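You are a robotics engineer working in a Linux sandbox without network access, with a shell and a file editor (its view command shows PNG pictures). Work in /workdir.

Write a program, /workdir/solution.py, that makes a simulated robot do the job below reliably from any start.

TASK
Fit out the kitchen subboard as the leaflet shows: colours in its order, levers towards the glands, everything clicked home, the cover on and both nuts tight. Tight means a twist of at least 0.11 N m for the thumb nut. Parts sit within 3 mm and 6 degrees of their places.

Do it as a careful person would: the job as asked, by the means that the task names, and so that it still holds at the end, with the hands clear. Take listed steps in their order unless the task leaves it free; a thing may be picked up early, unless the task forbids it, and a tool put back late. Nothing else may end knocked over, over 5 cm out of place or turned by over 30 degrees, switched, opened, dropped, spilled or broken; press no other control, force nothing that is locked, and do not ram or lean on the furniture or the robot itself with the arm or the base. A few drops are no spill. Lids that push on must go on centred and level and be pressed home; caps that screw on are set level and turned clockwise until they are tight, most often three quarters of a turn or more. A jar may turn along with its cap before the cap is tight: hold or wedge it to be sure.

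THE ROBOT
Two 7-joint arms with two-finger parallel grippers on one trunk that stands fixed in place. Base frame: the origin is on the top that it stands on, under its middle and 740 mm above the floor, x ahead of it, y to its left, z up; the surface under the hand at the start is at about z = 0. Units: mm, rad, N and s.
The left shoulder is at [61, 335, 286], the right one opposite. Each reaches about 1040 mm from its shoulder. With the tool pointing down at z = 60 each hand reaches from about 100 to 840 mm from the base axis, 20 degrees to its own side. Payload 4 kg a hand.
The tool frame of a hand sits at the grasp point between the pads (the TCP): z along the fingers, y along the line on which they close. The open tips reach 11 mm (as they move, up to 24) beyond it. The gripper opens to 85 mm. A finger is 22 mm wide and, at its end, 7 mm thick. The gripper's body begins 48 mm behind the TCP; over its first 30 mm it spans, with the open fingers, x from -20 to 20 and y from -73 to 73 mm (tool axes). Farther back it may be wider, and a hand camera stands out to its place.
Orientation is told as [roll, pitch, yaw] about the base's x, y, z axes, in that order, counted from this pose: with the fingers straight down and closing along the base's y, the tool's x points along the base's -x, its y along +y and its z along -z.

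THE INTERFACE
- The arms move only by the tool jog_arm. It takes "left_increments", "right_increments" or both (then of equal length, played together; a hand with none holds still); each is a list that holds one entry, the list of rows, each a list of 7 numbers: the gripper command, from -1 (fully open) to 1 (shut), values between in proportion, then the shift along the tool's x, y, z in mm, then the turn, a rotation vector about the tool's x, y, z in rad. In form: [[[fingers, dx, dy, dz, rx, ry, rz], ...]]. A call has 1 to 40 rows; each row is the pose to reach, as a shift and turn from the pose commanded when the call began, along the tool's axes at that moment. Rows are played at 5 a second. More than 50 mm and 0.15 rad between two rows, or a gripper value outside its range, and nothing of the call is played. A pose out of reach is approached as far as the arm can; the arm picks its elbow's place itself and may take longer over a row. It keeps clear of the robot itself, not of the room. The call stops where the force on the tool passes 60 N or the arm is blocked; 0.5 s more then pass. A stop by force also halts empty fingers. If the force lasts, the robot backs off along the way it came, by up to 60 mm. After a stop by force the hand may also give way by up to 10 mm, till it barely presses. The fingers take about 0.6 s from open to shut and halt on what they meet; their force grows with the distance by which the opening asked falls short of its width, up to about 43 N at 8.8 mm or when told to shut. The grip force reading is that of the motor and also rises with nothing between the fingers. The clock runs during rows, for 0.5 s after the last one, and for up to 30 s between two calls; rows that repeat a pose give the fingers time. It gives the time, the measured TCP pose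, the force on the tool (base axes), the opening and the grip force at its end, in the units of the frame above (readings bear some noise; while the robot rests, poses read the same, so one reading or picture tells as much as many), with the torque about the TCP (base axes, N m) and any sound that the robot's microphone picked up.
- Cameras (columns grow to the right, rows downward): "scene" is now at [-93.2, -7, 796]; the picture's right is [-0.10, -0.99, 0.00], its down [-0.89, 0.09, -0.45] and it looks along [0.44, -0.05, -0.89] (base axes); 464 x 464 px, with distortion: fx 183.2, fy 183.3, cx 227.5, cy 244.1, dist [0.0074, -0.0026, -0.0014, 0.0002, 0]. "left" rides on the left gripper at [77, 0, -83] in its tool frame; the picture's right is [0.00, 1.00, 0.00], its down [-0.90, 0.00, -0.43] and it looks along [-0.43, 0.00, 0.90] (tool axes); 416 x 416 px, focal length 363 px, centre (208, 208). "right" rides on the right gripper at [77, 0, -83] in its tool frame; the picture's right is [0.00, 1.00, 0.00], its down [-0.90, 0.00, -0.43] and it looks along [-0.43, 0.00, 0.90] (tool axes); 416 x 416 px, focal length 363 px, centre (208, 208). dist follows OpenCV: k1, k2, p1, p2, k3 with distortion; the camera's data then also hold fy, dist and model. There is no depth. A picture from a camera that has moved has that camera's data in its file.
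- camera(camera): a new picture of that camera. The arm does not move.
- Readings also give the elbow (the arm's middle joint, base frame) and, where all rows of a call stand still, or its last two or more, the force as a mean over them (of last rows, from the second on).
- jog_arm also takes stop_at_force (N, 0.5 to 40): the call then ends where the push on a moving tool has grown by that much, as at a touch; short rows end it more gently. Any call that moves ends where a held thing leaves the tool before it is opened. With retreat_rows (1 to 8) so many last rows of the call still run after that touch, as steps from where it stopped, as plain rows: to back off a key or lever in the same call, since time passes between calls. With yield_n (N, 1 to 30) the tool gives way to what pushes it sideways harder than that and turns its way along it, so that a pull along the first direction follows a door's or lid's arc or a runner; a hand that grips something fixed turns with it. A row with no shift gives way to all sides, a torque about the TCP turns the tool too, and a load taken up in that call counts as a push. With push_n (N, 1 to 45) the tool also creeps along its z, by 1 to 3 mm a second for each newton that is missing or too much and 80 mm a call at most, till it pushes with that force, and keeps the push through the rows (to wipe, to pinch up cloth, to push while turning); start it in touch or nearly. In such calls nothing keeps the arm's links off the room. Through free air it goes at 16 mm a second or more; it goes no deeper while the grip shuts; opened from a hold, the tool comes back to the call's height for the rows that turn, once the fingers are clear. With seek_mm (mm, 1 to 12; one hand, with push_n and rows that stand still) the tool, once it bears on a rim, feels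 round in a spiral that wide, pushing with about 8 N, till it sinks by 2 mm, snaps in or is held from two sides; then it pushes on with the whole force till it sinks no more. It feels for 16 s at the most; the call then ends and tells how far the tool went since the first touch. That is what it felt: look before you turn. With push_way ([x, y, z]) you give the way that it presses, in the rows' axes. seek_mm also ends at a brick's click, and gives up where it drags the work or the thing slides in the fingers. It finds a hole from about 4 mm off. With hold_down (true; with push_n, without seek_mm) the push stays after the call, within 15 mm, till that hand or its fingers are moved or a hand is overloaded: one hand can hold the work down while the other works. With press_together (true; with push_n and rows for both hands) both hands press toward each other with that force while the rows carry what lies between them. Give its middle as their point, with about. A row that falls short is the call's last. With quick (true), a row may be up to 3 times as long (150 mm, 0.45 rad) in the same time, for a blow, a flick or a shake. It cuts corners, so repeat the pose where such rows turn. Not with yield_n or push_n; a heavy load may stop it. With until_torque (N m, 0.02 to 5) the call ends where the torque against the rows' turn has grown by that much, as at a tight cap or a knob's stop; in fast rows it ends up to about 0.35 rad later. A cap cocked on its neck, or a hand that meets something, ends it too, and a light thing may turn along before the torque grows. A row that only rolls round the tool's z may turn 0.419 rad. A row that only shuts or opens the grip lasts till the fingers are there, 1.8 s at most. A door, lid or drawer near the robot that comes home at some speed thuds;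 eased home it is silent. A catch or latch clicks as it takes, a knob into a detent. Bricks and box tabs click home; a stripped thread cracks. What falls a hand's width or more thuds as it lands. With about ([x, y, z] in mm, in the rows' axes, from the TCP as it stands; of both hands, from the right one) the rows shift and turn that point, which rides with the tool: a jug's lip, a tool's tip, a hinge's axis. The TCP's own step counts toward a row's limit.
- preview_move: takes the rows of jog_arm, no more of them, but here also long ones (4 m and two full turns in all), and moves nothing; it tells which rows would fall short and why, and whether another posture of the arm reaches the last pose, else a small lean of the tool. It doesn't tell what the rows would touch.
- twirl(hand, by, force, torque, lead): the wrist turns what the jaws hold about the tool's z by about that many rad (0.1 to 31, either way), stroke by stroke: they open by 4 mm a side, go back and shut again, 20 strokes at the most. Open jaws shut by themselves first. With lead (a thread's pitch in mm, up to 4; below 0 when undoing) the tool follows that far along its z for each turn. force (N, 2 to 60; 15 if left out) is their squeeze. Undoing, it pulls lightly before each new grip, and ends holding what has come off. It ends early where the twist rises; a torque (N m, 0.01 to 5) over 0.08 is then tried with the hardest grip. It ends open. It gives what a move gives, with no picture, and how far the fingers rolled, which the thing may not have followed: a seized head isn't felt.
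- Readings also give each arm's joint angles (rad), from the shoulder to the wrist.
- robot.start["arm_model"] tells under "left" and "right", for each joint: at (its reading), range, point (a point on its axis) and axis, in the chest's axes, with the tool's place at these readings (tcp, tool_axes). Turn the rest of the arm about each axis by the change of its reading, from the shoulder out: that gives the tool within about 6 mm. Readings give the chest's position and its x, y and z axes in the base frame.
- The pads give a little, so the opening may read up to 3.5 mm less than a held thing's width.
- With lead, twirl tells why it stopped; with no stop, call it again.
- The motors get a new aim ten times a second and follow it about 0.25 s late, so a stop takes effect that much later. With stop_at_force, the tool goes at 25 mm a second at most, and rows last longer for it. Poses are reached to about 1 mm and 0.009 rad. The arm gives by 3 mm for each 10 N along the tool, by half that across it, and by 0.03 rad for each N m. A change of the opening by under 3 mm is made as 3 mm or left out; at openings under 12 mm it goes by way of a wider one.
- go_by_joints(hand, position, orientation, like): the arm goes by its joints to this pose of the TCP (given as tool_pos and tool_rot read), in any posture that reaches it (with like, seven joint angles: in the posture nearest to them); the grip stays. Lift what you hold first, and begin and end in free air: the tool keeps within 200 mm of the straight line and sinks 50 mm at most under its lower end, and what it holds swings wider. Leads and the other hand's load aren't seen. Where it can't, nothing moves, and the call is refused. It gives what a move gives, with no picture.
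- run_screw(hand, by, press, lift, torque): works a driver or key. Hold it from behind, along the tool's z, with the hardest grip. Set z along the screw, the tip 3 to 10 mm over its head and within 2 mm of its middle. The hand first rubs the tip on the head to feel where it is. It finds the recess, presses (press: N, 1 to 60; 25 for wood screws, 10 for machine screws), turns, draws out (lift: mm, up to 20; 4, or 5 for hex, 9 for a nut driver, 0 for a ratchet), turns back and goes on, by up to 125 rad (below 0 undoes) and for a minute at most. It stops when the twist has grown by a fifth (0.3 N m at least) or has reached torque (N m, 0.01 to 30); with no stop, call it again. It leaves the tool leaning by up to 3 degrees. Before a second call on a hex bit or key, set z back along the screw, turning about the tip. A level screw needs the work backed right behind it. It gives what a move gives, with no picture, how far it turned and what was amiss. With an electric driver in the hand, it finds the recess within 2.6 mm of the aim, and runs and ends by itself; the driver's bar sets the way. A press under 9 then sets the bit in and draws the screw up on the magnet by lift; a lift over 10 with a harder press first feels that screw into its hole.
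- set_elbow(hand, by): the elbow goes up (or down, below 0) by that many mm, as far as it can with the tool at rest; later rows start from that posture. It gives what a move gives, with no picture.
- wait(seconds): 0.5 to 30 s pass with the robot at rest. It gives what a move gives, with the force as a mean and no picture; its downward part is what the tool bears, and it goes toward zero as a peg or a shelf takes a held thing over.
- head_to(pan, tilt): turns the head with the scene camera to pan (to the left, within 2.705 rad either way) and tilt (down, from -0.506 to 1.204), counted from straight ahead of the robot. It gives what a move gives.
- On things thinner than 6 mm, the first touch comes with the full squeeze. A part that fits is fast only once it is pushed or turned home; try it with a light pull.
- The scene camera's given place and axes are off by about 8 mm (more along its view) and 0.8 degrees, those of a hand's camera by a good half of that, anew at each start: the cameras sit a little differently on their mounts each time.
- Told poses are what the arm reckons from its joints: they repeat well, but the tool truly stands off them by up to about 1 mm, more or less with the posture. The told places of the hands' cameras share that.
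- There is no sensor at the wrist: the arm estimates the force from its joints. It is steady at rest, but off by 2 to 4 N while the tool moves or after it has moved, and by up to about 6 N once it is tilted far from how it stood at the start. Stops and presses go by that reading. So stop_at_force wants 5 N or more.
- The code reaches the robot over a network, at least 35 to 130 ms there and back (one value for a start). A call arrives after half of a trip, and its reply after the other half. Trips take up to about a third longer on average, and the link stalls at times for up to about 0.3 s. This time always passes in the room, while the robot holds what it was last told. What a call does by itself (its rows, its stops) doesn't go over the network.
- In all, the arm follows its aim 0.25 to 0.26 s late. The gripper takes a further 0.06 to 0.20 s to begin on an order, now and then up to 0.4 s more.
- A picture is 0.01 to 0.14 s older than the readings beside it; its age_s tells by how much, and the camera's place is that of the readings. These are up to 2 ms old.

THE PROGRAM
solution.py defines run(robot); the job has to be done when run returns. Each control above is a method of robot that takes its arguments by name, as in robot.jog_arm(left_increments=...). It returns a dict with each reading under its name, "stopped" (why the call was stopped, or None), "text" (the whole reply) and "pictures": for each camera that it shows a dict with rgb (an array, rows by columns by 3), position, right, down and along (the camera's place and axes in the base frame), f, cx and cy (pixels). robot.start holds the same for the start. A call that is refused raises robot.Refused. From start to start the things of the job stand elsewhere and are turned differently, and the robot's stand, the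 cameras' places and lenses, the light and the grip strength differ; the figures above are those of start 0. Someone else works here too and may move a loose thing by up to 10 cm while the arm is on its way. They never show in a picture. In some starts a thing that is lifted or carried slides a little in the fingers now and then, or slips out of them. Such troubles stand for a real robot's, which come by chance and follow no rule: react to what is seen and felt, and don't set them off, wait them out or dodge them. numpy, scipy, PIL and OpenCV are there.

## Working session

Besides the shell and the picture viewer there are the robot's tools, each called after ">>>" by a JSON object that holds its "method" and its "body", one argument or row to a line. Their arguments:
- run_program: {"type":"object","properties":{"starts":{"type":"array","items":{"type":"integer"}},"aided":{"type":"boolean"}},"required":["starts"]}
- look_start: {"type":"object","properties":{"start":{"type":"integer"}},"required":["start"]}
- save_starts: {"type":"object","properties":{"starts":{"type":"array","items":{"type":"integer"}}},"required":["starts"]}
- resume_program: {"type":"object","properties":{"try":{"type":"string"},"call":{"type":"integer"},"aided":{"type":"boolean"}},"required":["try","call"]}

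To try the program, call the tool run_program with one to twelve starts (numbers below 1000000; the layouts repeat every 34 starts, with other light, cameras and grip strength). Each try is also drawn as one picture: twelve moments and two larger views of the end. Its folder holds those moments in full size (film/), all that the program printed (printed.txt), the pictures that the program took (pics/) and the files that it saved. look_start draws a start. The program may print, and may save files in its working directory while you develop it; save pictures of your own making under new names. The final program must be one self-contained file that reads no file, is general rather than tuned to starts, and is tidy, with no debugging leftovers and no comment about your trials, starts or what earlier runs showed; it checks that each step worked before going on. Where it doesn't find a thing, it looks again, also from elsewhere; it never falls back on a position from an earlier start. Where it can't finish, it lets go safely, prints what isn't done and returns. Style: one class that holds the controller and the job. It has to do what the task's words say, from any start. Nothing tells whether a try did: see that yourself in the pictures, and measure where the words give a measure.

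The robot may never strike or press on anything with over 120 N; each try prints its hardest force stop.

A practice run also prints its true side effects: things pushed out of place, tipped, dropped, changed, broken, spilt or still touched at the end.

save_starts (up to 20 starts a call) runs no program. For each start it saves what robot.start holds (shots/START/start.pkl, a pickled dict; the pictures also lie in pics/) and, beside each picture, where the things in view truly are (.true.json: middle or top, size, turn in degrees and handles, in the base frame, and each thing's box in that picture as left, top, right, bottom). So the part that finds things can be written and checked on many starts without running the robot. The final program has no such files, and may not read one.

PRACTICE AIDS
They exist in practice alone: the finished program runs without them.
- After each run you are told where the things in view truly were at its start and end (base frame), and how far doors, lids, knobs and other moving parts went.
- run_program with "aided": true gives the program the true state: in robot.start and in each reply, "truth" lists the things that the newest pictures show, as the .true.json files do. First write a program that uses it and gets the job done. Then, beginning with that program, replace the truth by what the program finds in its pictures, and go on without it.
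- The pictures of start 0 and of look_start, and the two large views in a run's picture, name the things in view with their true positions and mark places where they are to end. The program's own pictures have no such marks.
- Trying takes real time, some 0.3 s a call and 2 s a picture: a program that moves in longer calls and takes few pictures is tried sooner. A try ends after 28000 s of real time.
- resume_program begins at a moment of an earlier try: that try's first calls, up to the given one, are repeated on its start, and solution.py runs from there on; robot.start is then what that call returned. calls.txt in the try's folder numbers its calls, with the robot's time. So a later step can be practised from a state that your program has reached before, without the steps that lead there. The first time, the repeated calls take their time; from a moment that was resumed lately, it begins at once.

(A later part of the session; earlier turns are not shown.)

>>> {"method": "run_program", "body": {
  "starts": [20,21,22,23,24,25,26,27],
  "aided": false
}}

```text
start 20: the program ran to its end; ended at 2288 s after 802 calls; force stops 0; side effects: none; picture: runs/029_start20/film.png
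truly, at the start (base frame, mm): cable gland middle [205.0, -106.0, 10.0], turned 154.0 degrees; cable gland middle [204.0, 131.0, 10.0], turned -106.0 degrees; cable gland middle [100.0, -5.0, 10.0], turned 143.0 degrees; cable gland middle [348.0, -112.0, 10.0], turned -171.0 degrees; board cover middle [339.0, -345.0, 23.0], turned 74.0 degrees; red main switch middle [355.0, 598.0, 18.0], turned -65.0 degrees; green breaker middle [354.0, 422.0, 38.0], turned -89.0 degrees; green breaker middle [192.0, 336.0, 38.0], turned -93.0 degrees; blue breaker middle [355.0, 278.0, 38.0], turned -79.0 degrees; blue breaker middle [218.0, 463.0, 38.0], turned -85.0 degrees; blue breaker middle [345.0, 323.0, 38.0], turned -96.0 degrees; orange breaker middle [166.0, 202.0, 38.0], turned -79.0 degrees; yellow breaker middle [324.0, 489.0, 38.0], turned -71.0 degrees; yellow breaker middle [163.0, 381.0, 38.0], turned -82.0 degrees; end bracket middle [502.0, 538.0, 5.0], turned -108.0 degrees; blue neutral bar middle [68.0, 177.0, 7.0], turned -107.0 degrees
truly, at the end (base frame, mm): board cover middle [326.0, 99.0, 53.0], turned 90.0 degrees; red main switch middle [327.0, 190.0, 45.0], turned -90.0 degrees; black safety module middle [327.0, 154.0, 45.0], turned -90.0 degrees; green breaker middle [327.0, 127.0, 45.0], turned -90.0 degrees; green breaker middle [327.0, 109.0, 45.0], turned -90.0 degrees; blue breaker middle [327.0, 91.0, 45.0], turned -90.0 degrees; blue breaker middle [327.0, 55.0, 45.0], turned -90.0 degrees; blue breaker middle [327.0, 73.0, 45.0], turned -90.0 degrees; orange breaker middle [327.0, 37.0, 45.0], turned -90.0 degrees; yellow breaker middle [327.0, 19.0, 45.0], turned -90.0 degrees; yellow breaker middle [327.0, 1.0, 45.0], turned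 -90.0 degrees; thumb nut middle [263.0, 216.0, 70.0], turned -156.0 degrees; thumb nut middle [391.0, -16.0, 70.0], turned -79.0 degrees
Trying again: the blue bar slipped out.
Trying again: the blue breaker slipped out.

start 21: the program ran to its end; ended at 2529 s after 1399 calls; force stops 0; side effects: none; picture: runs/029_start21/film.png
truly, at the start (base frame, mm): cable gland middle [185.0, -42.0, 10.0], turned 5.0 degrees; cable gland middle [203.0, 44.0, 10.0], turned 9.0 degrees; cable gland middle [224.0, 124.0, 10.0], turned 125.0 degrees; cable gland middle [320.0, -82.0, 10.0], turned -179.0 degrees; board cover middle [391.0, -274.0, 23.0], turned -72.0 degrees; red main switch middle [510.0, 560.0, 18.0], turned 120.0 degrees; black safety module middle [86.0, 489.0, 18.0], turned -18.0 degrees; green breaker middle [345.0, 416.0, 38.0], turned -92.0 degrees; green breaker middle [246.0, 354.0, 38.0], turned -77.0 degrees; blue breaker middle [436.0, 293.0, 38.0], turned -122.0 degrees; blue breaker middle [215.0, 463.0, 38.0], turned -123.0 degrees; blue breaker middle [437.0, 366.0, 38.0], turned -109.0 degrees; orange breaker middle [175.0, 230.0, 38.0], turned -78.0 degrees; yellow breaker middle [356.0, 461.0, 38.0], turned -92.0 degrees; yellow breaker middle [228.0, 403.0, 38.0], turned -96.0 degrees; end bracket middle [72.0, 214.0, 5.0], turned -163.0 degrees
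truly, at the end (base frame, mm): cable gland middle [187.0, -40.0, 10.0], turned -150.0 degrees; cable gland middle [239.0, 163.0, 20.0], turned -90.0 degrees; cable gland middle [222.0, 138.0, 10.0], turned 161.0 degrees; cable gland middle [267.0, -121.0, 10.0], turned -90.0 degrees; board cover middle [391.0, -274.0, 23.0], turned -72.0 degrees; red main switch middle [510.0, 560.0, 18.0], turned 120.0 degrees; black safety module middle [86.0, 489.0, 18.0], turned -18.0 degrees; green breaker middle [345.0, 416.0, 38.0], turned -92.0 degrees; green breaker middle [246.0, 354.0, 38.0], turned -77.0 degrees; blue breaker middle [436.0, 293.0, 38.0], turned -122.0 degrees; blue breaker middle [215.0, 463.0, 38.0], turned -123.0 degrees; blue breaker middle [437.0, 366.0, 38.0], turned -109.0 degrees; orange breaker middle [175.0, 230.0, 38.0], turned -78.0 degrees; yellow breaker middle [356.0, 461.0, 38.0], turned -92.0 degrees; yellow breaker middle [228.0, 403.0, 38.0], turned -96.0 degrees; end bracket middle [72.0, 214.0, 5.0], turned -163.0 degrees
Trying again: the gland didn't go in.
Trying again: the gland didn't go in.
Trying again: the gland didn't go in.
Trying again: the gland didn't go in.
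Trying again: the gland didn't go in.
Trying again: the gland didn't go in.
Trying again: the gland didn't go in.
Trying again: the gland didn't go in.
Trying again: the gland didn't go in.
Trying again: the gland didn't go in.
Trying again: the gland didn't go in.
Trying again: the gland didn't go in.
Trying again: the gland didn't go in.
Trying again: the gland didn't go in.
Trying again: the gland didn't go in.
Trying again: the gland didn't go in.
Trying again: the gland didn't go in.
Trying again: the gland didn't go in.
Trying again: the gland didn't go in.
Trying again: the gland didn't go in.
Stopped: the gland couldn't be fitted. Not done: gland, gland, gland, red module, black module, green breaker, green breaker, blue breaker, blue breaker, blue breaker, orange breaker, yellow breaker, yellow breaker, end bracket, cover, thumb nut, thumb nut.

start 22: the program ran to its end; ended at 1956 s after 736 calls; force stops 0; side effects: none; picture: runs/029_start22/film.png
truly, at the start (base frame, mm): cable gland middle [352.0, 410.0, 10.0], turned -161.0 degrees; cable gland middle [119.0, -77.0, 10.0], turned -134.0 degrees; cable gland middle [183.0, 107.0, 10.0], turned -128.0 degrees; cable gland middle [81.0, -38.0, 10.0], turned 87.0 degrees; board cover middle [402.0, -435.0, 23.0], turned -114.0 degrees; red main switch middle [458.0, 345.0, 18.0], turned 127.0 degrees; green breaker middle [346.0, 299.0, 38.0], turned -92.0 degrees; green breaker middle [111.0, 152.0, 38.0], turned -115.0 degrees; blue breaker middle [344.0, 202.0, 38.0], turned -74.0 degrees; blue breaker middle [240.0, 344.0, 38.0], turned -94.0 degrees; blue breaker middle [345.0, 258.0, 38.0], turned -81.0 degrees; orange breaker middle [225.0, 182.0, 38.0], turned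 -89.0 degrees; yellow breaker middle [349.0, 339.0, 38.0], turned -86.0 degrees; yellow breaker middle [153.0, 279.0, 38.0], turned -103.0 degrees; end bracket middle [438.0, 234.0, 5.0], turned 167.0 degrees; blue neutral bar middle [579.0, 395.0, 7.0], turned -64.0 degrees
truly, at the end (base frame, mm): board cover middle [328.0, 0.0, 53.0], turned -90.0 degrees; red main switch middle [327.0, 90.0, 45.0], turned -89.0 degrees; black safety module middle [327.0, 54.0, 45.0], turned -90.0 degrees; green breaker middle [327.0, 27.0, 45.0], turned -90.0 degrees; green breaker middle [327.0, 9.0, 45.0], turned -90.0 degrees; blue breaker middle [327.0, -9.0, 45.0], turned -90.0 degrees; blue breaker middle [327.0, -45.0, 45.0], turned -90.0 degrees; blue breaker middle [327.0, -27.0, 45.0], turned -90.0 degrees; orange breaker middle [327.0, -63.0, 45.0], turned -90.0 degrees; yellow breaker middle [327.0, -81.0, 45.0], turned -90.0 degrees; yellow breaker middle [327.0, -99.0, 45.0], turned -90.0 degrees; thumb nut middle [263.0, 116.0, 70.0], turned -175.0 degrees; thumb nut middle [391.0, -116.0, 70.0], turned -75.0 degrees
Trying again: the fingers missed the blue bar.
Trying again: the gland couldn't be taken as planned.

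start 23: the program ran to its end; ended at 1919 s after 713 calls; force stops 0; side effects: none; picture: runs/029_start23/film.png
truly, at the start (base frame, mm): cable gland middle [178.0, 328.0, 10.0], turned 117.0 degrees; cable gland middle [437.0, 449.0, 10.0], turned 29.0 degrees; cable gland middle [173.0, 157.0, 10.0], turned 44.0 degrees; board cover middle [157.0, -160.0, 23.0], turned -42.0 degrees; red main switch middle [397.0, 652.0, 18.0], turned -136.0 degrees; black safety module middle [651.0, 652.0, 18.0], turned -118.0 degrees; green breaker middle [615.0, 450.0, 38.0], turned -136.0 degrees; green breaker middle [348.0, 503.0, 38.0], turned -157.0 degrees; blue breaker middle [554.0, 360.0, 38.0], turned -153.0 degrees; blue breaker middle [545.0, 608.0, 38.0], turned -118.0 degrees; blue breaker middle [543.0, 440.0, 38.0], turned -138.0 degrees; orange breaker middle [407.0, 523.0, 38.0], turned -137.0 degrees; yellow breaker middle [670.0, 451.0, 38.0], turned -126.0 degrees; yellow breaker middle [530.0, 524.0, 38.0], turned -152.0 degrees; end bracket middle [828.0, 417.0, 5.0], turned 75.0 degrees; blue neutral bar middle [691.0, 368.0, 7.0], turned 50.0 degrees
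truly, at the end (base frame, mm): board cover middle [373.0, 264.0, 53.0], turned -135.0 degrees; red main switch middle [436.0, 327.0, 45.0], turned -135.0 degrees; black safety module middle [411.0, 302.0, 45.0], turned -135.0 degrees; green breaker middle [392.0, 283.0, 45.0], turned -135.0 degrees; green breaker middle [379.0, 270.0, 45.0], turned -135.0 degrees; blue breaker middle [354.0, 245.0, 45.0], turned -135.0 degrees; blue breaker middle [366.0, 257.0, 45.0], turned -135.0 degrees; blue breaker middle [341.0, 232.0, 45.0], turned -135.0 degrees; orange breaker middle [328.0, 219.0, 45.0], turned -135.0 degrees; yellow breaker middle [315.0, 206.0, 45.0], turned -135.0 degrees; yellow breaker middle [303.0, 194.0, 45.0], turned -135.0 degrees; thumb nut middle [409.0, 391.0, 70.0], turned -18.0 degrees; thumb nut middle [336.0, 136.0, 70.0], turned 155.0 degrees
Trying again: the fingers missed the red module.

start 24: the program ran to its end; ended at 2195 s after 830 calls; force stops 0; side effects: none; picture: runs/029_start24/film.png
truly, at the start (base frame, mm): cable gland middle [435.0, -321.0, 10.0], turned -68.0 degrees; board cover middle [375.0, -492.0, 23.0], turned 10.0 degrees; red main switch middle [348.0, 315.0, 38.0], turned -82.0 degrees; black safety module middle [175.0, 355.0, 18.0], turned 21.0 degrees; green breaker middle [363.0, 211.0, 38.0], turned -80.0 degrees; green breaker middle [116.0, 56.0, 38.0], turned -106.0 degrees; blue breaker middle [363.0, 78.0, 38.0], turned -95.0 degrees; blue breaker middle [106.0, 192.0, 38.0], turned -86.0 degrees; blue breaker middle [352.0, 140.0, 38.0], turned -68.0 degrees; orange breaker middle [212.0, 143.0, 38.0], turned -115.0 degrees; yellow breaker middle [330.0, 255.0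, 38.0], turned -86.0 degrees; yellow breaker middle [248.0, 207.0, 38.0], turned -89.0 degrees; end bracket middle [481.0, 236.0, 5.0], turned -135.0 degrees; blue neutral bar middle [388.0, 378.0, 7.0], turned -1.0 degrees; green earth bar middle [581.0, 332.0, 7.0], turned -80.0 degrees; thumb nut middle [266.0, -296.0, 8.0], turned -124.0 degrees
truly, at the end (base frame, mm): cable gland middle [239.0, -163.0, 20.0], turned 90.0 degrees; cable gland middle [239.0, -121.0, 20.0], turned -90.0 degrees; board cover middle [326.0, -99.0, 53.0], turned 90.0 degrees; red main switch middle [327.0, -10.0, 45.0], turned -90.0 degrees; black safety module middle [327.0, -46.0, 45.0], turned -90.0 degrees; green breaker middle [327.0, -73.0, 45.0], turned -90.0 degrees; green breaker middle [327.0, -91.0, 45.0], turned -90.0 degrees; blue breaker middle [327.0, -109.0, 45.0], turned -90.0 degrees; blue breaker middle [327.0, -145.0, 45.0], turned -89.0 degrees; blue breaker middle [327.0, -127.0, 45.0], turned -90.0 degrees; orange breaker middle [327.0, -163.0, 45.0], turned -89.0 degrees; yellow breaker middle [327.0, -199.0, 45.0], turned -90.0 degrees; yellow breaker middle [327.0, -181.0, 45.0], turned -90.0 degrees; thumb nut middle [263.0, 16.0, 70.0], turned 117.0 degrees; thumb nut middle [391.0, -216.0, 70.0], turned 35.0 degrees
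Trying again: the gland slipped out.
Trying again: the gland slipped out.
Trying again: the gland wasn't where it had been.
Trying again: the black module didn't go in.

start 25: the program ran to its end; ended at 2080 s after 775 calls; force stops 0; side effects: none; picture: runs/029_start25/film.png
truly, at the start (base frame, mm): cable gland middle [493.0, -64.0, 10.0], turned -156.0 degrees; cable gland middle [222.0, -344.0, 10.0], turned 141.0 degrees; cable gland middle [343.0, -101.0, 10.0], turned -39.0 degrees; cable gland middle [156.0, -238.0, 10.0], turned 83.0 degrees; board cover middle [228.0, -672.0, 23.0], turned 37.0 degrees; red main switch middle [467.0, 23.0, 18.0], turned -13.0 degrees; black safety module middle [534.0, 129.0, 18.0], turned 7.0 degrees; green breaker middle [361.0, 15.0, 38.0], turned -94.0 degrees; green breaker middle [114.0, -72.0, 38.0], turned -56.0 degrees; blue breaker middle [424.0, -126.0, 38.0], turned -106.0 degrees; blue breaker middle [118.0, 40.0, 38.0], turned -103.0 degrees; blue breaker middle [287.0, -39.0, 38.0], turned -88.0 degrees; orange breaker middle [172.0, -180.0, 38.0], turned -98.0 degrees; yellow breaker middle [293.0, 86.0, 38.0], turned -105.0 degrees; yellow breaker middle [230.0, -85.0, 38.0], turned -91.0 degrees; end bracket middle [420.0, 165.0, 5.0], turned 32.0 degrees
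truly, at the end (base frame, mm): cable gland middle [239.0, -237.0, 20.0], turned 90.0 degrees; cable gland middle [239.0, -363.0, 20.0], turned 90.0 degrees; cable gland middle [239.0, -279.0, 20.0], turned -90.0 degrees; cable gland middle [239.0, -321.0, 20.0], turned 90.0 degrees; board cover middle [326.0, -300.0, 53.0], turned 90.0 degrees; red main switch middle [327.0, -210.0, 45.0], turned -90.0 degrees; black safety module middle [327.0, -246.0, 45.0], turned -90.0 degrees; green breaker middle [327.0, -273.0, 45.0], turned -90.0 degrees; green breaker middle [327.0, -291.0, 45.0], turned -90.0 degrees; blue breaker middle [327.0, -309.0, 45.0], turned -90.0 degrees; blue breaker middle [327.0, -345.0, 45.0], turned -90.0 degrees; blue breaker middle [327.0, -327.0, 45.0], turned -90.0 degrees; orange breaker middle [327.0, -363.0, 45.0], turned -90.0 degrees; yellow breaker middle [327.0, -381.0, 45.0], turned -90.0 degrees; yellow breaker middle [327.0, -399.0, 45.0], turned -90.0 degrees; end bracket middle [327.0, -413.0, 24.0], turned 90.0 degrees
Trying again: the green bar slipped out.
Trying again: the black module slipped out.
Trying again: the thumb nut couldn't be taken as planned.

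start 26: the program ran to its end; ended at 3337 s after 1103 calls; force stops 0; side effects: none; picture: runs/029_start26/film.png
truly, at the start (base frame, mm): cable gland middle [251.0, -319.0, 10.0], turned 83.0 degrees; cable gland middle [86.0, -43.0, 10.0], turned 107.0 degrees; cable gland middle [422.0, -276.0, 10.0], turned -169.0 degrees; cable gland middle [343.0, 56.0, 10.0], turned 52.0 degrees; board cover middle [306.0, -478.0, 23.0], turned -17.0 degrees; red main switch middle [432.0, 361.0, 18.0], turned 132.0 degrees; black safety module middle [336.0, 416.0, 18.0], turned 94.0 degrees; green breaker middle [337.0, 215.0, 38.0], turned -103.0 degrees; green breaker middle [104.0, 85.0, 38.0], turned -50.0 degrees; blue breaker middle [362.0, 109.0, 38.0], turned -108.0 degrees; blue breaker middle [162.0, 253.0, 38.0], turned -94.0 degrees; blue breaker middle [447.0, 175.0, 38.0], turned -70.0 degrees; orange breaker middle [225.0, 110.0, 38.0], turned -87.0 degrees; yellow breaker middle [372.0, 269.0, 38.0], turned -91.0 degrees; yellow breaker middle [218.0, 158.0, 38.0], turned -84.0 degrees; end bracket middle [453.0, -140.0, 5.0], turned -156.0 degrees
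truly, at the end (base frame, mm): cable gland middle [239.0, -79.0, 20.0], turned 90.0 degrees; cable gland middle [238.0, -121.0, 20.0], turned -90.0 degrees; cable gland middle [239.0, -163.0, 20.0], turned -90.0 degrees; board cover middle [306.0, -478.0, 23.0], turned -17.0 degrees; red main switch middle [327.0, -10.0, 45.0], turned -90.0 degrees; black safety module middle [327.0, -46.0, 45.0], turned -90.0 degrees; green breaker middle [327.0, -73.0, 45.0], turned -90.0 degrees; green breaker middle [387.0, -360.0, 38.0], turned -90.0 degrees; blue breaker middle [362.0, 109.0, 38.0], turned -108.0 degrees; blue breaker middle [162.0, 253.0, 38.0], turned -94.0 degrees; blue breaker middle [447.0, 175.0, 38.0], turned -70.0 degrees; orange breaker middle [225.0, 110.0, 38.0], turned -87.0 degrees; yellow breaker middle [372.0, 269.0, 38.0], turned -91.0 degrees; yellow breaker middle [218.0, 158.0, 38.0], turned -84.0 degrees; end bracket middle [453.0, -140.0, 5.0], turned -156.0 degrees; blue neutral bar middle [389.0, -58.0, 29.0], turned -90.0 degrees
Trying again: the fingers missed the green bar.
Trying again: the green breaker wasn't where it had been.
Trying again: no green breaker was found.
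Trying again: the green breaker wasn't where it had been.
Trying again: no green breaker was found.
Stopped: no green breaker was found. Not done: green breaker, blue breaker, blue breaker, blue breaker, orange breaker, yellow breaker, yellow breaker, end bracket, cover, thumb nut, thumb nut.

start 27: the program ran to its end; ended at 1774 s after 669 calls; force stops 0; side effects: none; picture: runs/029_start27/film.png
truly, at the start (base frame, mm): cable gland middle [219.0, -401.0, 10.0], turned -5.0 degrees; cable gland middle [382.0, -382.0, 10.0], turned -111.0 degrees; cable gland middle [384.0, -431.0, 10.0], turned -109.0 degrees; cable gland middle [290.0, -45.0, 10.0], turned -72.0 degrees; board cover middle [240.0, -608.0, 23.0], turned -78.0 degrees; red main switch middle [110.0, 149.0, 18.0], turned -165.0 degrees; black safety module middle [532.0, 111.0, 18.0], turned -54.0 degrees; green breaker middle [361.0, 105.0, 38.0], turned -96.0 degrees; green breaker middle [239.0, 35.0, 38.0], turned -93.0 degrees; blue breaker middle [374.0, 15.0, 38.0], turned -96.0 degrees; blue breaker middle [221.0, 194.0, 38.0], turned -120.0 degrees; blue breaker middle [406.0, 62.0, 38.0], turned -95.0 degrees; orange breaker middle [157.0, -43.0, 38.0], turned -104.0 degrees; yellow breaker middle [362.0, 189.0, 38.0], turned -72.0 degrees; yellow breaker middle [216.0, 93.0, 38.0], turned -100.0 degrees; end bracket middle [457.0, 253.0, 5.0], turned 176.0 degrees
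truly, at the end (base frame, mm): cable gland middle [239.0, -263.0, 20.0], turned 90.0 degrees; cable gland middle [238.0, -137.0, 20.0], turned -90.0 degrees; cable gland middle [238.0, -179.0, 20.0], turned -90.0 degrees; cable gland middle [239.0, -221.0, 20.0], turned -90.0 degrees; board cover middle [328.0, -199.0, 53.0], turned -90.0 degrees; red main switch middle [327.0, -110.0, 45.0], turned -90.0 degrees; black safety module middle [327.0, -146.0, 45.0], turned -90.0 degrees; green breaker middle [327.0, -173.0, 45.0], turned -89.0 degrees; green breaker middle [327.0, -191.0, 45.0], turned -90.0 degrees; blue breaker middle [327.0, -209.0, 45.0], turned -90.0 degrees; blue breaker middle [327.0, -245.0, 45.0], turned -90.0 degrees; blue breaker middle [327.0, -227.0, 45.0], turned -90.0 degrees; orange breaker middle [327.0, -263.0, 45.0], turned -90.0 degrees; yellow breaker middle [327.0, -281.0, 45.0], turned -90.0 degrees; yellow breaker middle [327.0, -299.0, 45.0], turned -90.0 degrees; thumb nut middle [391.0, -316.0, 70.0], turned -178.0 degrees
Trying again: the thumb nut couldn't be taken as planned.
```

```bash
cd /workdir; ls runs/029_start21 runs/029_start21/film; ls runs/029_start21/pics | wc -l; ls runs/029_start21/pics | head -8; head -c 1500 runs/029_start21/calls.txt; wc runs/029_start21/calls.txt
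```

```text
runs/029_start21:
calls.txt
film
film.png
pics
printed.txt
solution.py

runs/029_start21/film:
00_0s.png
01_50s.png
02_136s.png
03_238s.png
04_373s.png
05_586s.png
06_898s.png
07_1104s.png
08_1360s.png
09_1673s.png
10_2069s.png
11_2529s.png
502
000_left.json
000_left.png
000_right.json
000_right.png
000_scene.json
000_scene.png
003_scene.json
003_scene.png
1 1.6 s jog_arm
2 4.3 s jog_arm
3 4.4 s camera
4 9.4 s go_by_joints
5 13.6 s go_by_joints
6 16.9 s go_by_joints
7 17.0 s camera
8 20.2 s go_by_joints
9 20.3 s camera
10 23.1 s go_by_joints
11 25.7 s go_by_joints
12 25.8 s camera
13 30.0 s go_by_joints
14 30.0 s camera
15 37.0 s go_by_joints
16 37.1 s camera
17 40.2 s go_by_joints
18 40.3 s camera
19 43.8 s go_by_joints
20 43.8 s camera
21 50.2 s go_by_joints
22 53.2 s go_by_joints
23 56.5 s go_by_joints
24 59.8 s go_by_joints
25 63.2 s go_by_joints
26 63.2 s camera
27 66.9 s go_by_joints
28 66.9 s camera
29 69.9 s go_by_joints
30 70.0 s camera
31 76.7 s go_by_joints
32 76.8 s camera
33 81.7 s go_by_joints
34 81.8 s camera
35 85.7 s go_by_joints
36 85.7 s camera
37 88.9 s go_by_joints
38 88.9 s camera
39 121.9 s go_by_joints
40 122.0 s camera
41 127.5 s go_by_joints
42 127.5 s camera
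43 136.3 s go_by_joints
44 136.4 s camera
45 145.0 s go_by_joints
46 145.0 s camera
47 147.8 s go_by_joints
48 150.3 s go_by_joints
49 153.5 s go_by_joints
50 155.9 s go_by_joints
51 159.3 s go_by_joints
52 159.4 s camera
53 165.7 s go_by_joints
54 165.7 s camera
55 171.0 s go_by_joints
56 171.1 s camera
57 187.0 s go_by_joints
58 187.1 s camera
59 189.6 s jog_arm
60 194.7 s jog_arm
61 196.1 s jog_arm
62 196.1 s camera
63 198.1 s jog_arm
64 203.2 s go_by_joints
65 206.2 s go_by_joints
66 206.2 s camera
67 211.7 s jog_arm
68 213.1 s jog_arm
69 214.4 s jog_arm
70 216.0 s jog_arm
71 219.8 s go_by_joints
72 222.3 s go_by_joints
73 224.7 s go_by_joints 1399  5596 29616 runs/029_start21/calls.txt
```

View /workdir/runs/029_start21/film.png

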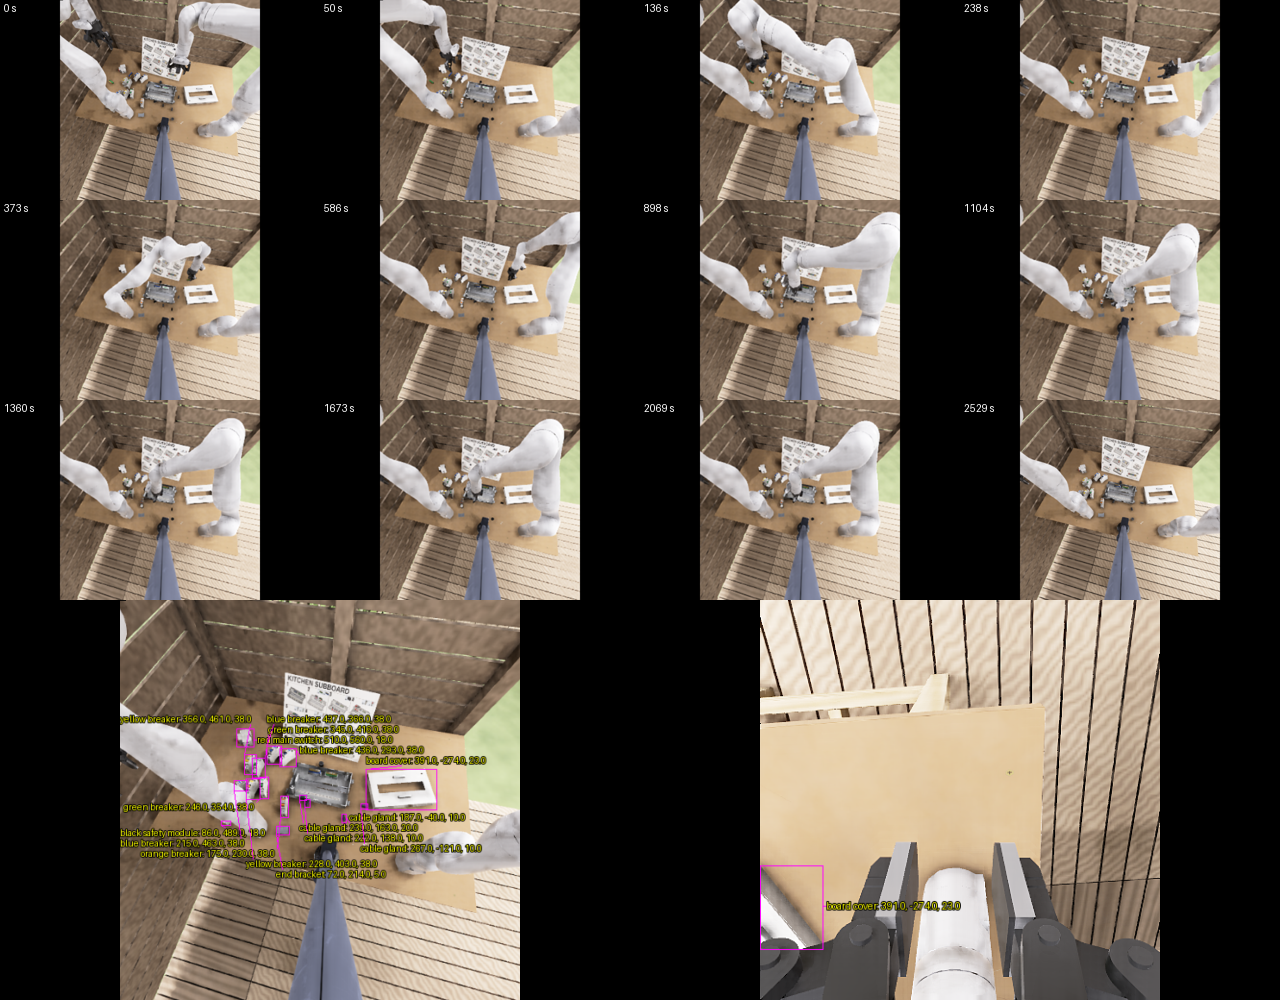

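```bash
cd /workdir; cat dev/src/45_grasps.py; ls runs/029_start21/pics/*.png | sed 's/.*\///' | tr '\n' ' ' | cut -c1-1500; echo; ls runs/029_start26/pics/*.png | sed 's/.*\///;s/.png//;s/_right/r/;s/_left/l/' | tr '\n' ' '; cat dev/mont.py; cat dev/data.py
```

```text
# ---------------------------------------------------------------------------------------- grasps

HOVER_HEIGHT, TRAVEL_HEIGHT, RELEASE_HEIGHT = 105.0, 90.0, 2.0
MOST_TILT, MOST_SEATING_TILT = math.radians(64), math.radians(31)


def grasps_of(model):
    """All ways to pinch a model: tool poses in its frame, the widths held, and costs for poor holds."""
    angles = np.radians(np.r_[np.arange(0, 360, 7.5), grid([0, 90, 180, 270], [-3, 3]).sum(1)])
    offsets, depths = grid((0, -2, 2, -4.5, 4.5, -8, 8, -14, 14, -20, 20), (6, 7.5, 9, 11, 13.5, 16.5, 22, 30)).T
    poses, widths, costs = [], [], []
    for (axis, limits), angle in itertools.product(model.grips, angles):
        sides, centre = np.ptp(limits, axis=1), limits.mean(1)
        width, tip = sides[axis], tip_reach(sides[axis])
        frame = pose(centre)
        frame[:3, :3] = np.roll(np.eye(3), axis - 1, 0)
        frame = frame @ turned(Y, angle)
        shares = [[0] if k == axis else np.linspace(-0.475, 0.475, 20) for k in range(3)]
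        across, _, along = (grid(*shares) * sides @ frame[:3, :3]).T
        under = abs(across - offsets[:, None]) < 11
        ends = np.where(under, along, 1000).min(1) + depths
        touched = under & (along < ends[:, None]) & (along > ends[:, None] - 37)
        areas = touched.mean(1) * sides.prod() / width
        tools = frame @ np.array([pose((offset, 0, end - tip)) for offset, end in zip(offsets, ends)])
        probes = np.vstack([grid((-11, 0, 11), (-width / 2 - 5, width / 2 + 5), [tip]), grid((-20, 0, 20), [0], [-48])])
        probes = probes @ tools[:, :3, :3].transpose(0, 2, 1) + tools[:, None, :3, 3]
        clear = gaps(model.body, probes.reshape(-1, 3), 3).reshape(len(tools), -1).min(1) > 1.4
        lever = abs(touched @ across / (touched.sum(1) + 1e-6) - (model.middle - centre) @ frame[:3, 0])
        cost = 900 / (areas + 1) + 0.12 * lever + 0.25 * abs(offsets) + 0.06 * width
        good = clear & (areas > 26)
        for turn, flip in itertools.product(model.symmetries[:(model.folds + 1) // 2], (0, math.pi)):
            poses.append(turn @ tools[good] @ turned(Z, flip))
            widths.append(np.full(good.sum(), round(width)))
            costs.append(cost[good])
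    return Record(poses=np.concatenate(poses), widths=np.concatenate(widths), costs=np.concatenate(costs))


GRASPS = {model.name: grasps_of(model) for model in KINDS}


def rough_grasps(thing):
    """Ways to pinch a thing across its corners, just as it lies. It will turn in the fingers."""
    model, rows = thing.shape, []
    points = grid(*(np.linspace(low, high, 11) for low, high in zip(model.low, model.high)))
    points = np.vstack([points[gaps(model.body, points, 1) < 0.1], model.outline])
    offsets, depths = grid(np.linspace(-1, 1, 9) * min(model.radius, 36), (5, 8, 12, 18)).T
    for lean_x, lean_y, yaw in grid((-0.4, -0.2, 0, 0.2, 0.4), (-0.4, 0, 0.4), np.arange(24) * math.tau / 24):
        frame = inverse(thing.pose) @ pose(middle_of(thing), yaw * Z) @ pose(turn=(lean_x, lean_y, 0)) @ TOOL_DOWN
        across, closing, along = moved(inverse(frame), points).T
        under = abs(across - offsets[:, None]) < 11
        ends = np.where(under, along, 1000).min(1) + depths
        highs, lows, upper_highs, upper_lows = (
            np.where(under & (along < ends[:, None] - back), side * closing, -1000).max(1)
            for back in (0, 3) for side in (1, -1))
        widths, wedges = highs + lows, highs + lows - upper_highs - upper_lows
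        costs = 5 * wedges + 0.4 * abs(offsets) + 60 / depths + 0.2 * widths + 20 * (1 - abs(frame[:3, 1]).max())
        for k in np.nonzero((widths > 7) & (widths < 68) & (wedges < 3))[0]:
            place = (offsets[k], (highs[k] - lows[k]) / 2, ends[k] - tip_reach(0.7 * widths[k]))
            rows.append((frame @ pose(place), math.ceil(widths[k]), costs[k]))
    return Record(**dict(zip(("poses", "widths", "costs"), map(np.array, zip(*rows)))))


def some_of(grasps, index):
    return Record(**{name: values[index] for name, values in vars(grasps).items()})


def only(grasp, width, cost=0.0):
    return Record(poses=grasp[None], widths=np.array([width]), costs=np.array([cost]))


def tilts_over_table(frame, grasps):
    """How far the tool leans in each grasp of a thing; infinite where the hand would meet the table."""
    tools = frame @ grasps.poses
    tilts = np.arccos(np.clip(-tools[:, 2, 2], -1, 1))
    for width in np.unique(grasps.widths):
        some = np.nonzero((grasps.widths == width) & (tilts < MOST_TILT))[0]
        lowest = (tools[some, 2, :3] @ hand_model(int(width)).sparse.T).min(1) + tools[some, 2, 3]
        tilts[some[lowest < 1.1]] = np.inf
    return np.where(tilts < MOST_TILT, tilts, np.inf)


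def way_out(start, back, points):
    """Poses that lead a hand back along its fingers, and then up till all its points may hover."""
    behind = start @ pose(-back * Z)
    return [start, behind, pose(max(HOVER_HEIGHT - moved(behind, points)[:, 2].min(), 0) * Z) @ behind]


def clearance(scene, tools, opening, load=None):
    """The least gap between a scene and a hand at some poses; below zero if it or its load touches."""
    hand, least = hand_model(round(opening)), 6.0
    for tool in tools:
        least = min(least, gaps(scene.body, moved(tool, hand.points), 6).min())
        if least > 0:
            local = moved(inverse(tool), scene.points)
            near = (abs(local[:, :2]) < 110).all(1) & (local[:, 2] < 35)
            least = min(least, (gaps(hand.body, local[near], 18) - scene.margins[near]).min(initial=6))
        if least > 0 and load is not None and gaps(scene.bare, moved(tool, load), 1).min() < -1.5:
            least = -1
        if least <= 0:
            break
    return least


def is_cramped(scene, tool, width):
    """A quick test: whether the corners of a shut hand's fingers already touch a scene."""
    return gaps(scene.body, moved(tool, hand_model(round(width)).corners), 1).min() <= 0


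def is_snug(model, grasp, width):
    """Whether a hand would touch a thing anywhere but with its pads, as it shuts on it."""
    return gaps(model.body, moved(grasp, hand_model(round(width) + 5).points), 2).min() < 1.2


def clear_way(hand, scene, ways, opening, load=None):
    """The first of some ways that an arm can follow without touching, and the gap along it."""
    for way in ways:
        tools = way[:1] + [tool for leg in zip(way, way[1:]) for tool in between(*leg, 24)]
        if roomy(hand, np.array(tools), scene.around[hand]).all():
            if (gap := clearance(scene, tools, opening, load)) > 0:
                return way, gap
    return None, 0


def access(hand, scene, model, frame, grasp, width, step=None):
    """How a hand gets to and from a thing's pose, empty and loaded; None if it can't.

    With a step, the pose is that step's seat.
    """
    tool, load = frame @ grasp, moved(inverse(grasp), model.outline)
    if clearance(scene, [tool], width) <= 0:
        return None
    points = np.vstack([hand_model(round(width)).sparse, load])
    if step:
        entry = pose(step.aside * frame[:3, 0] * np.sign(frame[:3, 0] @ scene.rail) + step.entry * Z) @ tool
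        loaded, gap = clear_way(hand, scene, [[tool] + way_out(entry, 0, points)], width)
    else:
        ways = (way_out(pose(6 * Z) @ tool, back, points) for back in (0, 45, 110))
        loaded, gap = clear_way(hand, scene, ways, width, load)
    for spare, cost in ((7, 0),) if step else ((16, 0), (11, 1), (7.5, 3)):
        ways = (way_out(tool, back, hand_model(round(width)).sparse) for back in (45, 110))
        empty, room = clear_way(hand, scene, ways, width + spare) if loaded else (None, 0)
        if empty:
            return Record(frame=frame, tool=tool, opening=width + spare, empty=empty, loaded=loaded,
                          cost=cost + 6 * math.exp(-min(gap, room) / 1.5))
    return None


000_left.png 000_right.png 000_scene.png 003_scene.png 009_left.png 011_left.png 015_left.png 018_left.png 021_left.png 023_left.png 026_left.png 035_right.png 037_right.png 040_right.png 043_right.png 046_right.png 048_right.png 051_right.png 054_right.png 056_right.png 059_right.png 062_right.png 069_left.png 072_left.png 074_left.png 077_left.png 081_left.png 086_left.png 1006_right.png 100_right.png 1014_right.png 1030_right.png 1032_right.png 1036_right.png 1040_right.png 1042_right.png 1048_right.png 104_right.png 1054_right.png 1061_right.png 1068_right.png 1074_right.png 1092_right.png 1094_right.png 1098_right.png 109_right.png 1103_right.png 1105_right.png 1111_right.png 1117_right.png 1124_right.png 1131_right.png 1139_right.png 1155_right.png 1157_right.png 1161_right.png 1164_right.png 1166_right.png 1171_right.png 1178_right.png 117_right.png 1185_right.png 1192_right.png 1199_right.png 1216_right.png 1218_right.png 121_right.png 1222_right.png 1225_right.png 1227_right.png 1233_right.png 1239_right.png 1247_right.png 1255_right.png 125_right.png 1262_right.png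 1278_right.png 127_right.png 1280_right.png 1284_right.png 1287_right.png 1289_right.png 1297_right.png 1303_right.png 1310_right.png 1319_right.png 1326_right.png 1343_right.png 1345_right.png 1347_right.png 1351_right.png 1354_right.png 1356_right.png 1361_right.png 1367_right.png 136_right.png 1374_right.png 1381_right.png 1388_right.png 1403_right.png 1405_right.png 1409_right.png 1412_right.png 1414_

000l 000r 000_scene 003_scene 010l 012l 015l 018l 021l 023l 026l 035r 037r 040r 042r 045r 048r 050r 053r 057r 061r 063r 066r 070r 074r 076r 079r 081r 084r 086r 088r 092r 094r 096r 099r 1001r 1003r 1005r 1007r 1009r 1011r 1014r 1016r 1019r 101r 1021r 1024r 1026r 1028r 1030r 1032r 1035r 1037r 1039r 1041r 1043r 1046r 1048r 1050r 1052r 1054r 1056r 1058r 105r 1060r 1062r 1065r 1067r 1070r 1072r 1074r 1076r 1081l 1083l 1085l 1087l 1089l 108r 1091l 1093l 1095l 1097l 1100l 1103l 1106l 110r 1111r 1113r 1115r 1117r 1119r 1121r 1125r 1128r 1130r 1132r 1134r 1136r 1139r 1141r 1143r 1145r 1147r 114r 1150r 1154l 1157l 1159l 1162l 1166l 1170l 118l 121l 123l 126l 128l 131l 133l 135l 138l 140l 143l 147l 149l 151l 155r 157r 159r 162r 164r 166r 169r 172r 179l 182l 185l 189l 192l 195l 198l 200l 202l 204l 206l 209l 211l 214l 221r 226r 229r 239l 243l 247l 256l 260l 263l 265l 277l 279l 288l 290l 294l 297l 305l 309l 315l 323l 326l 330l 334l 337l 347l 349l 353l 356l 358l 368l 370l 374l 377l 379l 389l 392l 396l 399l 401l 410l 412l 417l 420l 422l 433l 436l 442l 447l 455l 459l 462l 464l 478l 480l 484l 487l 496l 500l 505l 512l 516l 520l 522l 537l 539l 543l 546l 548l 560l 568r 570r 572r 574r 576r 578r 580r 582r 584r 587r 589r 591r 593r 595r 597r 600r 602r 604r 606r 608r 610r 613r 616r 618r 620r 622r 624r 627r 630r 632r 634r 636r 638r 640r 643r 647r 649r 651r 653r 655r 657r 659r 661r 663r 666r 668r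 671r 673r 677r 680r 682r 684r 686r 688r 690r 692r 694r 697r 699r 702r 705r 707r 709r 713l 717l 719l 721l 724l 726l 728l 730l 735l 738l 741l 744l 746l 748l 750l 753l 756l 758l 762r 764r 781r 783r 785r 787r 789r 791r 793r 795r 798r 800r 802r 804r 806r 808r 810r 812r 814r 816r 818r 820r 822r 824r 827r 831r 833r 836r 838r 840r 842r 844r 846r 848r 851r 853r 855r 857r 860r 862r 865r 867r 869r 872r 874r 877r 879r 881r 883r 885r 887r 890r 896l 898l 900l 902l 905l 907l 909l 912l 915l 918l 920l 924r 927r 929r 931r 933r 935r 938r 940r 942r 945r 947r 949r 952r 959l 962l 964l 966l 968l 970l 972l 974l 976l 978l 980l 982l 985l 988l 993r 995r 997r 999r import sys,pickle,glob,os
from PIL import Image,ImageDraw
import numpy as np
def load(f):
    if f.endswith('.pkl'):
        p=pickle.load(open(f,'rb'))
        p=p['pictures'] if 'pictures' in p else p
        if 'rgb' not in p: p=list(p.values())[0]
        return Image.fromarray(p['rgb'])
    return Image.open(f).convert('RGB')
# usage: mont.py cols size rot files...
cols=int(sys.argv[1]); S=int(sys.argv[2]); rot=int(sys.argv[3]); fs=sys.argv[4:]
rows=(len(fs)+cols-1)//cols
im=Image.new('RGB',(cols*S,rows*S))
for i,f in enumerate(fs):
    a=load(f).rotate(rot); a=a.resize((S,int(S*a.height/a.width)),Image.LANCZOS)
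    ImageDraw.Draw(a).text((3,3),os.path.basename(f),fill=(255,255,0))
    im.paste(a,((i%cols)*S,(i//cols)*S))
im.save('/tmp/a.png')
import pickle,glob,json,os,sys,time
for _f in sorted(glob.glob('/workdir/dev/src/*.py')): exec(compile(open(_f).read(),_f,'exec'),globals())
np.set_printoptions(precision=2,suppress=True,linewidth=170)
STARTS=(1,2,5,6,8,9,10,12,13,15,17,18)
def load(s,run='013'):
    D=f'/workdir/runs/{run}_start{s}'; sc=pickle.load(open(D+'/scene.pkl','rb')); V=[];T={}
    for f in sorted(glob.glob(D+'/v*.pkl')):
        d=pickle.load(open(f,'rb')); (h,p),=d['pictures'].items()
        for t in d.get('truth',[]): T[(t['name'],tuple(t['centre']))]=t
        V.append(Record(hand=h,pic=p,reading=d,kind=f[-7:-4],file=f))
    return sc,V,list(T.values())
def save(im,f='/tmp/a.png'): cv2.imwrite(f,np.ascontiguousarray(im[...,::-1]))
def tiles(ims,cols):
    ims=list(ims)
    while len(ims)%cols: ims.append(ims[0]*0)
    return np.vstack([np.hstack(ims[k:k+cols]) for k in range(0,len(ims),cols)])
def tool_of(r,h):
    tool=pose(r[h+'_tool_pos']);tool[:3,:3]=Rotation.from_euler('xyz',r[h+'_tool_rot']).as_matrix();return tool@TOOL_DOWN
def mk(v,mount=None,bias=np.zeros(3)):
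    w=view_of(v.pic); w.tool=pose(bias)@tool_of(v.reading,v.hand); w.hand=v.hand; w.file=v.file
    w.mount=inverse(w.tool)@w.camera if mount is None else mount
    w.camera=w.tool@w.mount; w.colours=np.float32(w.rgb)@OPPONENTS.T
    bodies=[TRUNK]
    for h in SHOULDERS:
        t=tool_of(v.reading,h); hm=hand_model(round(min(85,v.reading[h+'_gripper_width'])))
        el=np.array(v.reading[h+'_elbow']); wr=t[:3,3]-HAND_LENGTH*t[:3,2]
        bodies+=[beam(SHOULDERS[h],el,55),beam(el,wr,50),placed(t,hm.fingers if h==v.hand else hm.body)]
    w.robot=depth_map(w,joined(bodies),3)
    return w
def drawn(view,items,S=2,world=None):
    im=cv2.resize((255*(view.rgb/255.)**.8).astype('uint8'),None,fx=S,fy=S,interpolation=cv2.INTER_CUBIC)
    for m,f,*c in items:
        for p in (shown_edges(view,m,f,world).pixels+.5)*S-.5: cv2.circle(im,(int(p[0]*16),int(p[1]*16)),12,c[0] if c else (255,0,255),-1,cv2.LINE_AA,4)
    return im
NAMES={'cable gland':(GLAND,None),'board cover':(COVER,None),'red main switch':(MODULE,RED),'black safety module':(MODULE,DARK),'green breaker':(BREAKER,GREEN),'blue breaker':(BREAKER,BLUE),'orange breaker':(BREAKER,ORANGE),'yellow breaker':(BREAKER,YELLOW),'end bracket':(BRACKET,None),'blue neutral bar':(BAR,BLUE),'green earth bar':(BAR,GREEN),'thumb nut':(NUT,None)}
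def scene(s):
    f='/tmp/scene%d.pk'%s
    if os.path.exists(f): return pickle.load(open(f,'rb'))
    sc,V,T=load(s); cal=pickle.load(open('/workdir/dev/cal.pk','rb'))[s]
    W=[mk(v,cal[v.hand][0]) for v in V]
    for w,v in zip(W,V): w.kind=v.kind
    r=(cal['left'][1],sc['leaf'],W,T); pickle.dump(r,open(f,'wb')); return r
BYNAME={m.name:m for m in KINDS}
def crop(w,items,c,half=40,S=400):
    p=np.clip(projected(w,np.array(c,float)).astype(int),half,415-half); k=S/(2*half)
    im=cv2.resize((255*(w.rgb/255.)**.7).astype('uint8')[p[1]-half:p[1]+half,p[0]-half:p[0]+half],(S,S),interpolation=cv2.INTER_CUBIC)
    for m,f in items:
        for q in (shown_edges(w,m,f).pixels+.5-(p-half))*k-.5: cv2.circle(im,(int(q[0]*16),int(q[1]*16)),14,(255,0,255),-1,cv2.LINE_AA,4)
    return im
def bestviews(W,c,n,world=None):
    c=np.array(c,float); return sorted([w for w in W if in_sight(w,c[None],world)[0] and within(w,projected(w,c),25)],key=lambda w:math.dist(w.camera[:3,3],c))[:n]
STATICS = [ENCLOSURE, LEAFLET, *KINDS, *TEMPLATES]
class Un(pickle.Unpickler):
    def persistent_load(self, k): return STATICS[k]
def unp(f): return Un(open(f,'rb')).load()
def vload(run,s,n,lens=True):
    """view from a Dbg run; .d = the saved dict"""
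    d=unp(f'/workdir/runs/{run:03d}_start{s}/v{n:04d}.pkl'); (h,p),=d['pictures'].items()
    w=mk(Record(hand=h,pic=p,reading=d,file=n),d['mount']); w.d=d
    if lens: w.lens=lens_of(run,s,h)
    return w
@lru_cache(None)
def lens_of(run,s,h):
    W=[w for w in (vload(run,s,n,False) for n in vlist(run,s)[:14]) if w.hand==h] or [vload(run,s,vlist(run,s)[0],False)]
    return Record(table_tone=np.median(np.vstack([table_tones(w,w.d['enc'].pose,of_view(w).body([])) for w in W]),0))
def vlist(run,s): return [int(f[-8:-4]) for f in sorted(glob.glob(f'/workdir/runs/{run:03d}_start{s}/v*.pkl'))]
class Fake:
    class Refused(Exception): pass
def state(run,s,n):
    f=Fitter.__new__(Fitter); f.robot=Fake(); vars(f).update(unp(f'/workdir/runs/{run:03d}_start{s}/state{n:04d}.pkl')); return f
def of_view(w):
    f=Fitter.__new__(Fitter); f.enclosure,f.leaflet,f.loose,f.seated,f.last_seen=w.d['enc'],w.d['leaf'],w.d['loose'],w.d['seated'],[]; return f
def r1(v, n=1): return np.round(np.array(v, float), n).tolist()
def told(t):
    m = middle_of(t); return f"{name_of(t)}@{r1(m)} yaw{math.degrees(math.atan2(t.pose[1,0],t.pose[0,0])):.0f} up{r1(t.pose[2,:3],0)} s{getattr(t,'score',0):.2f}"
```

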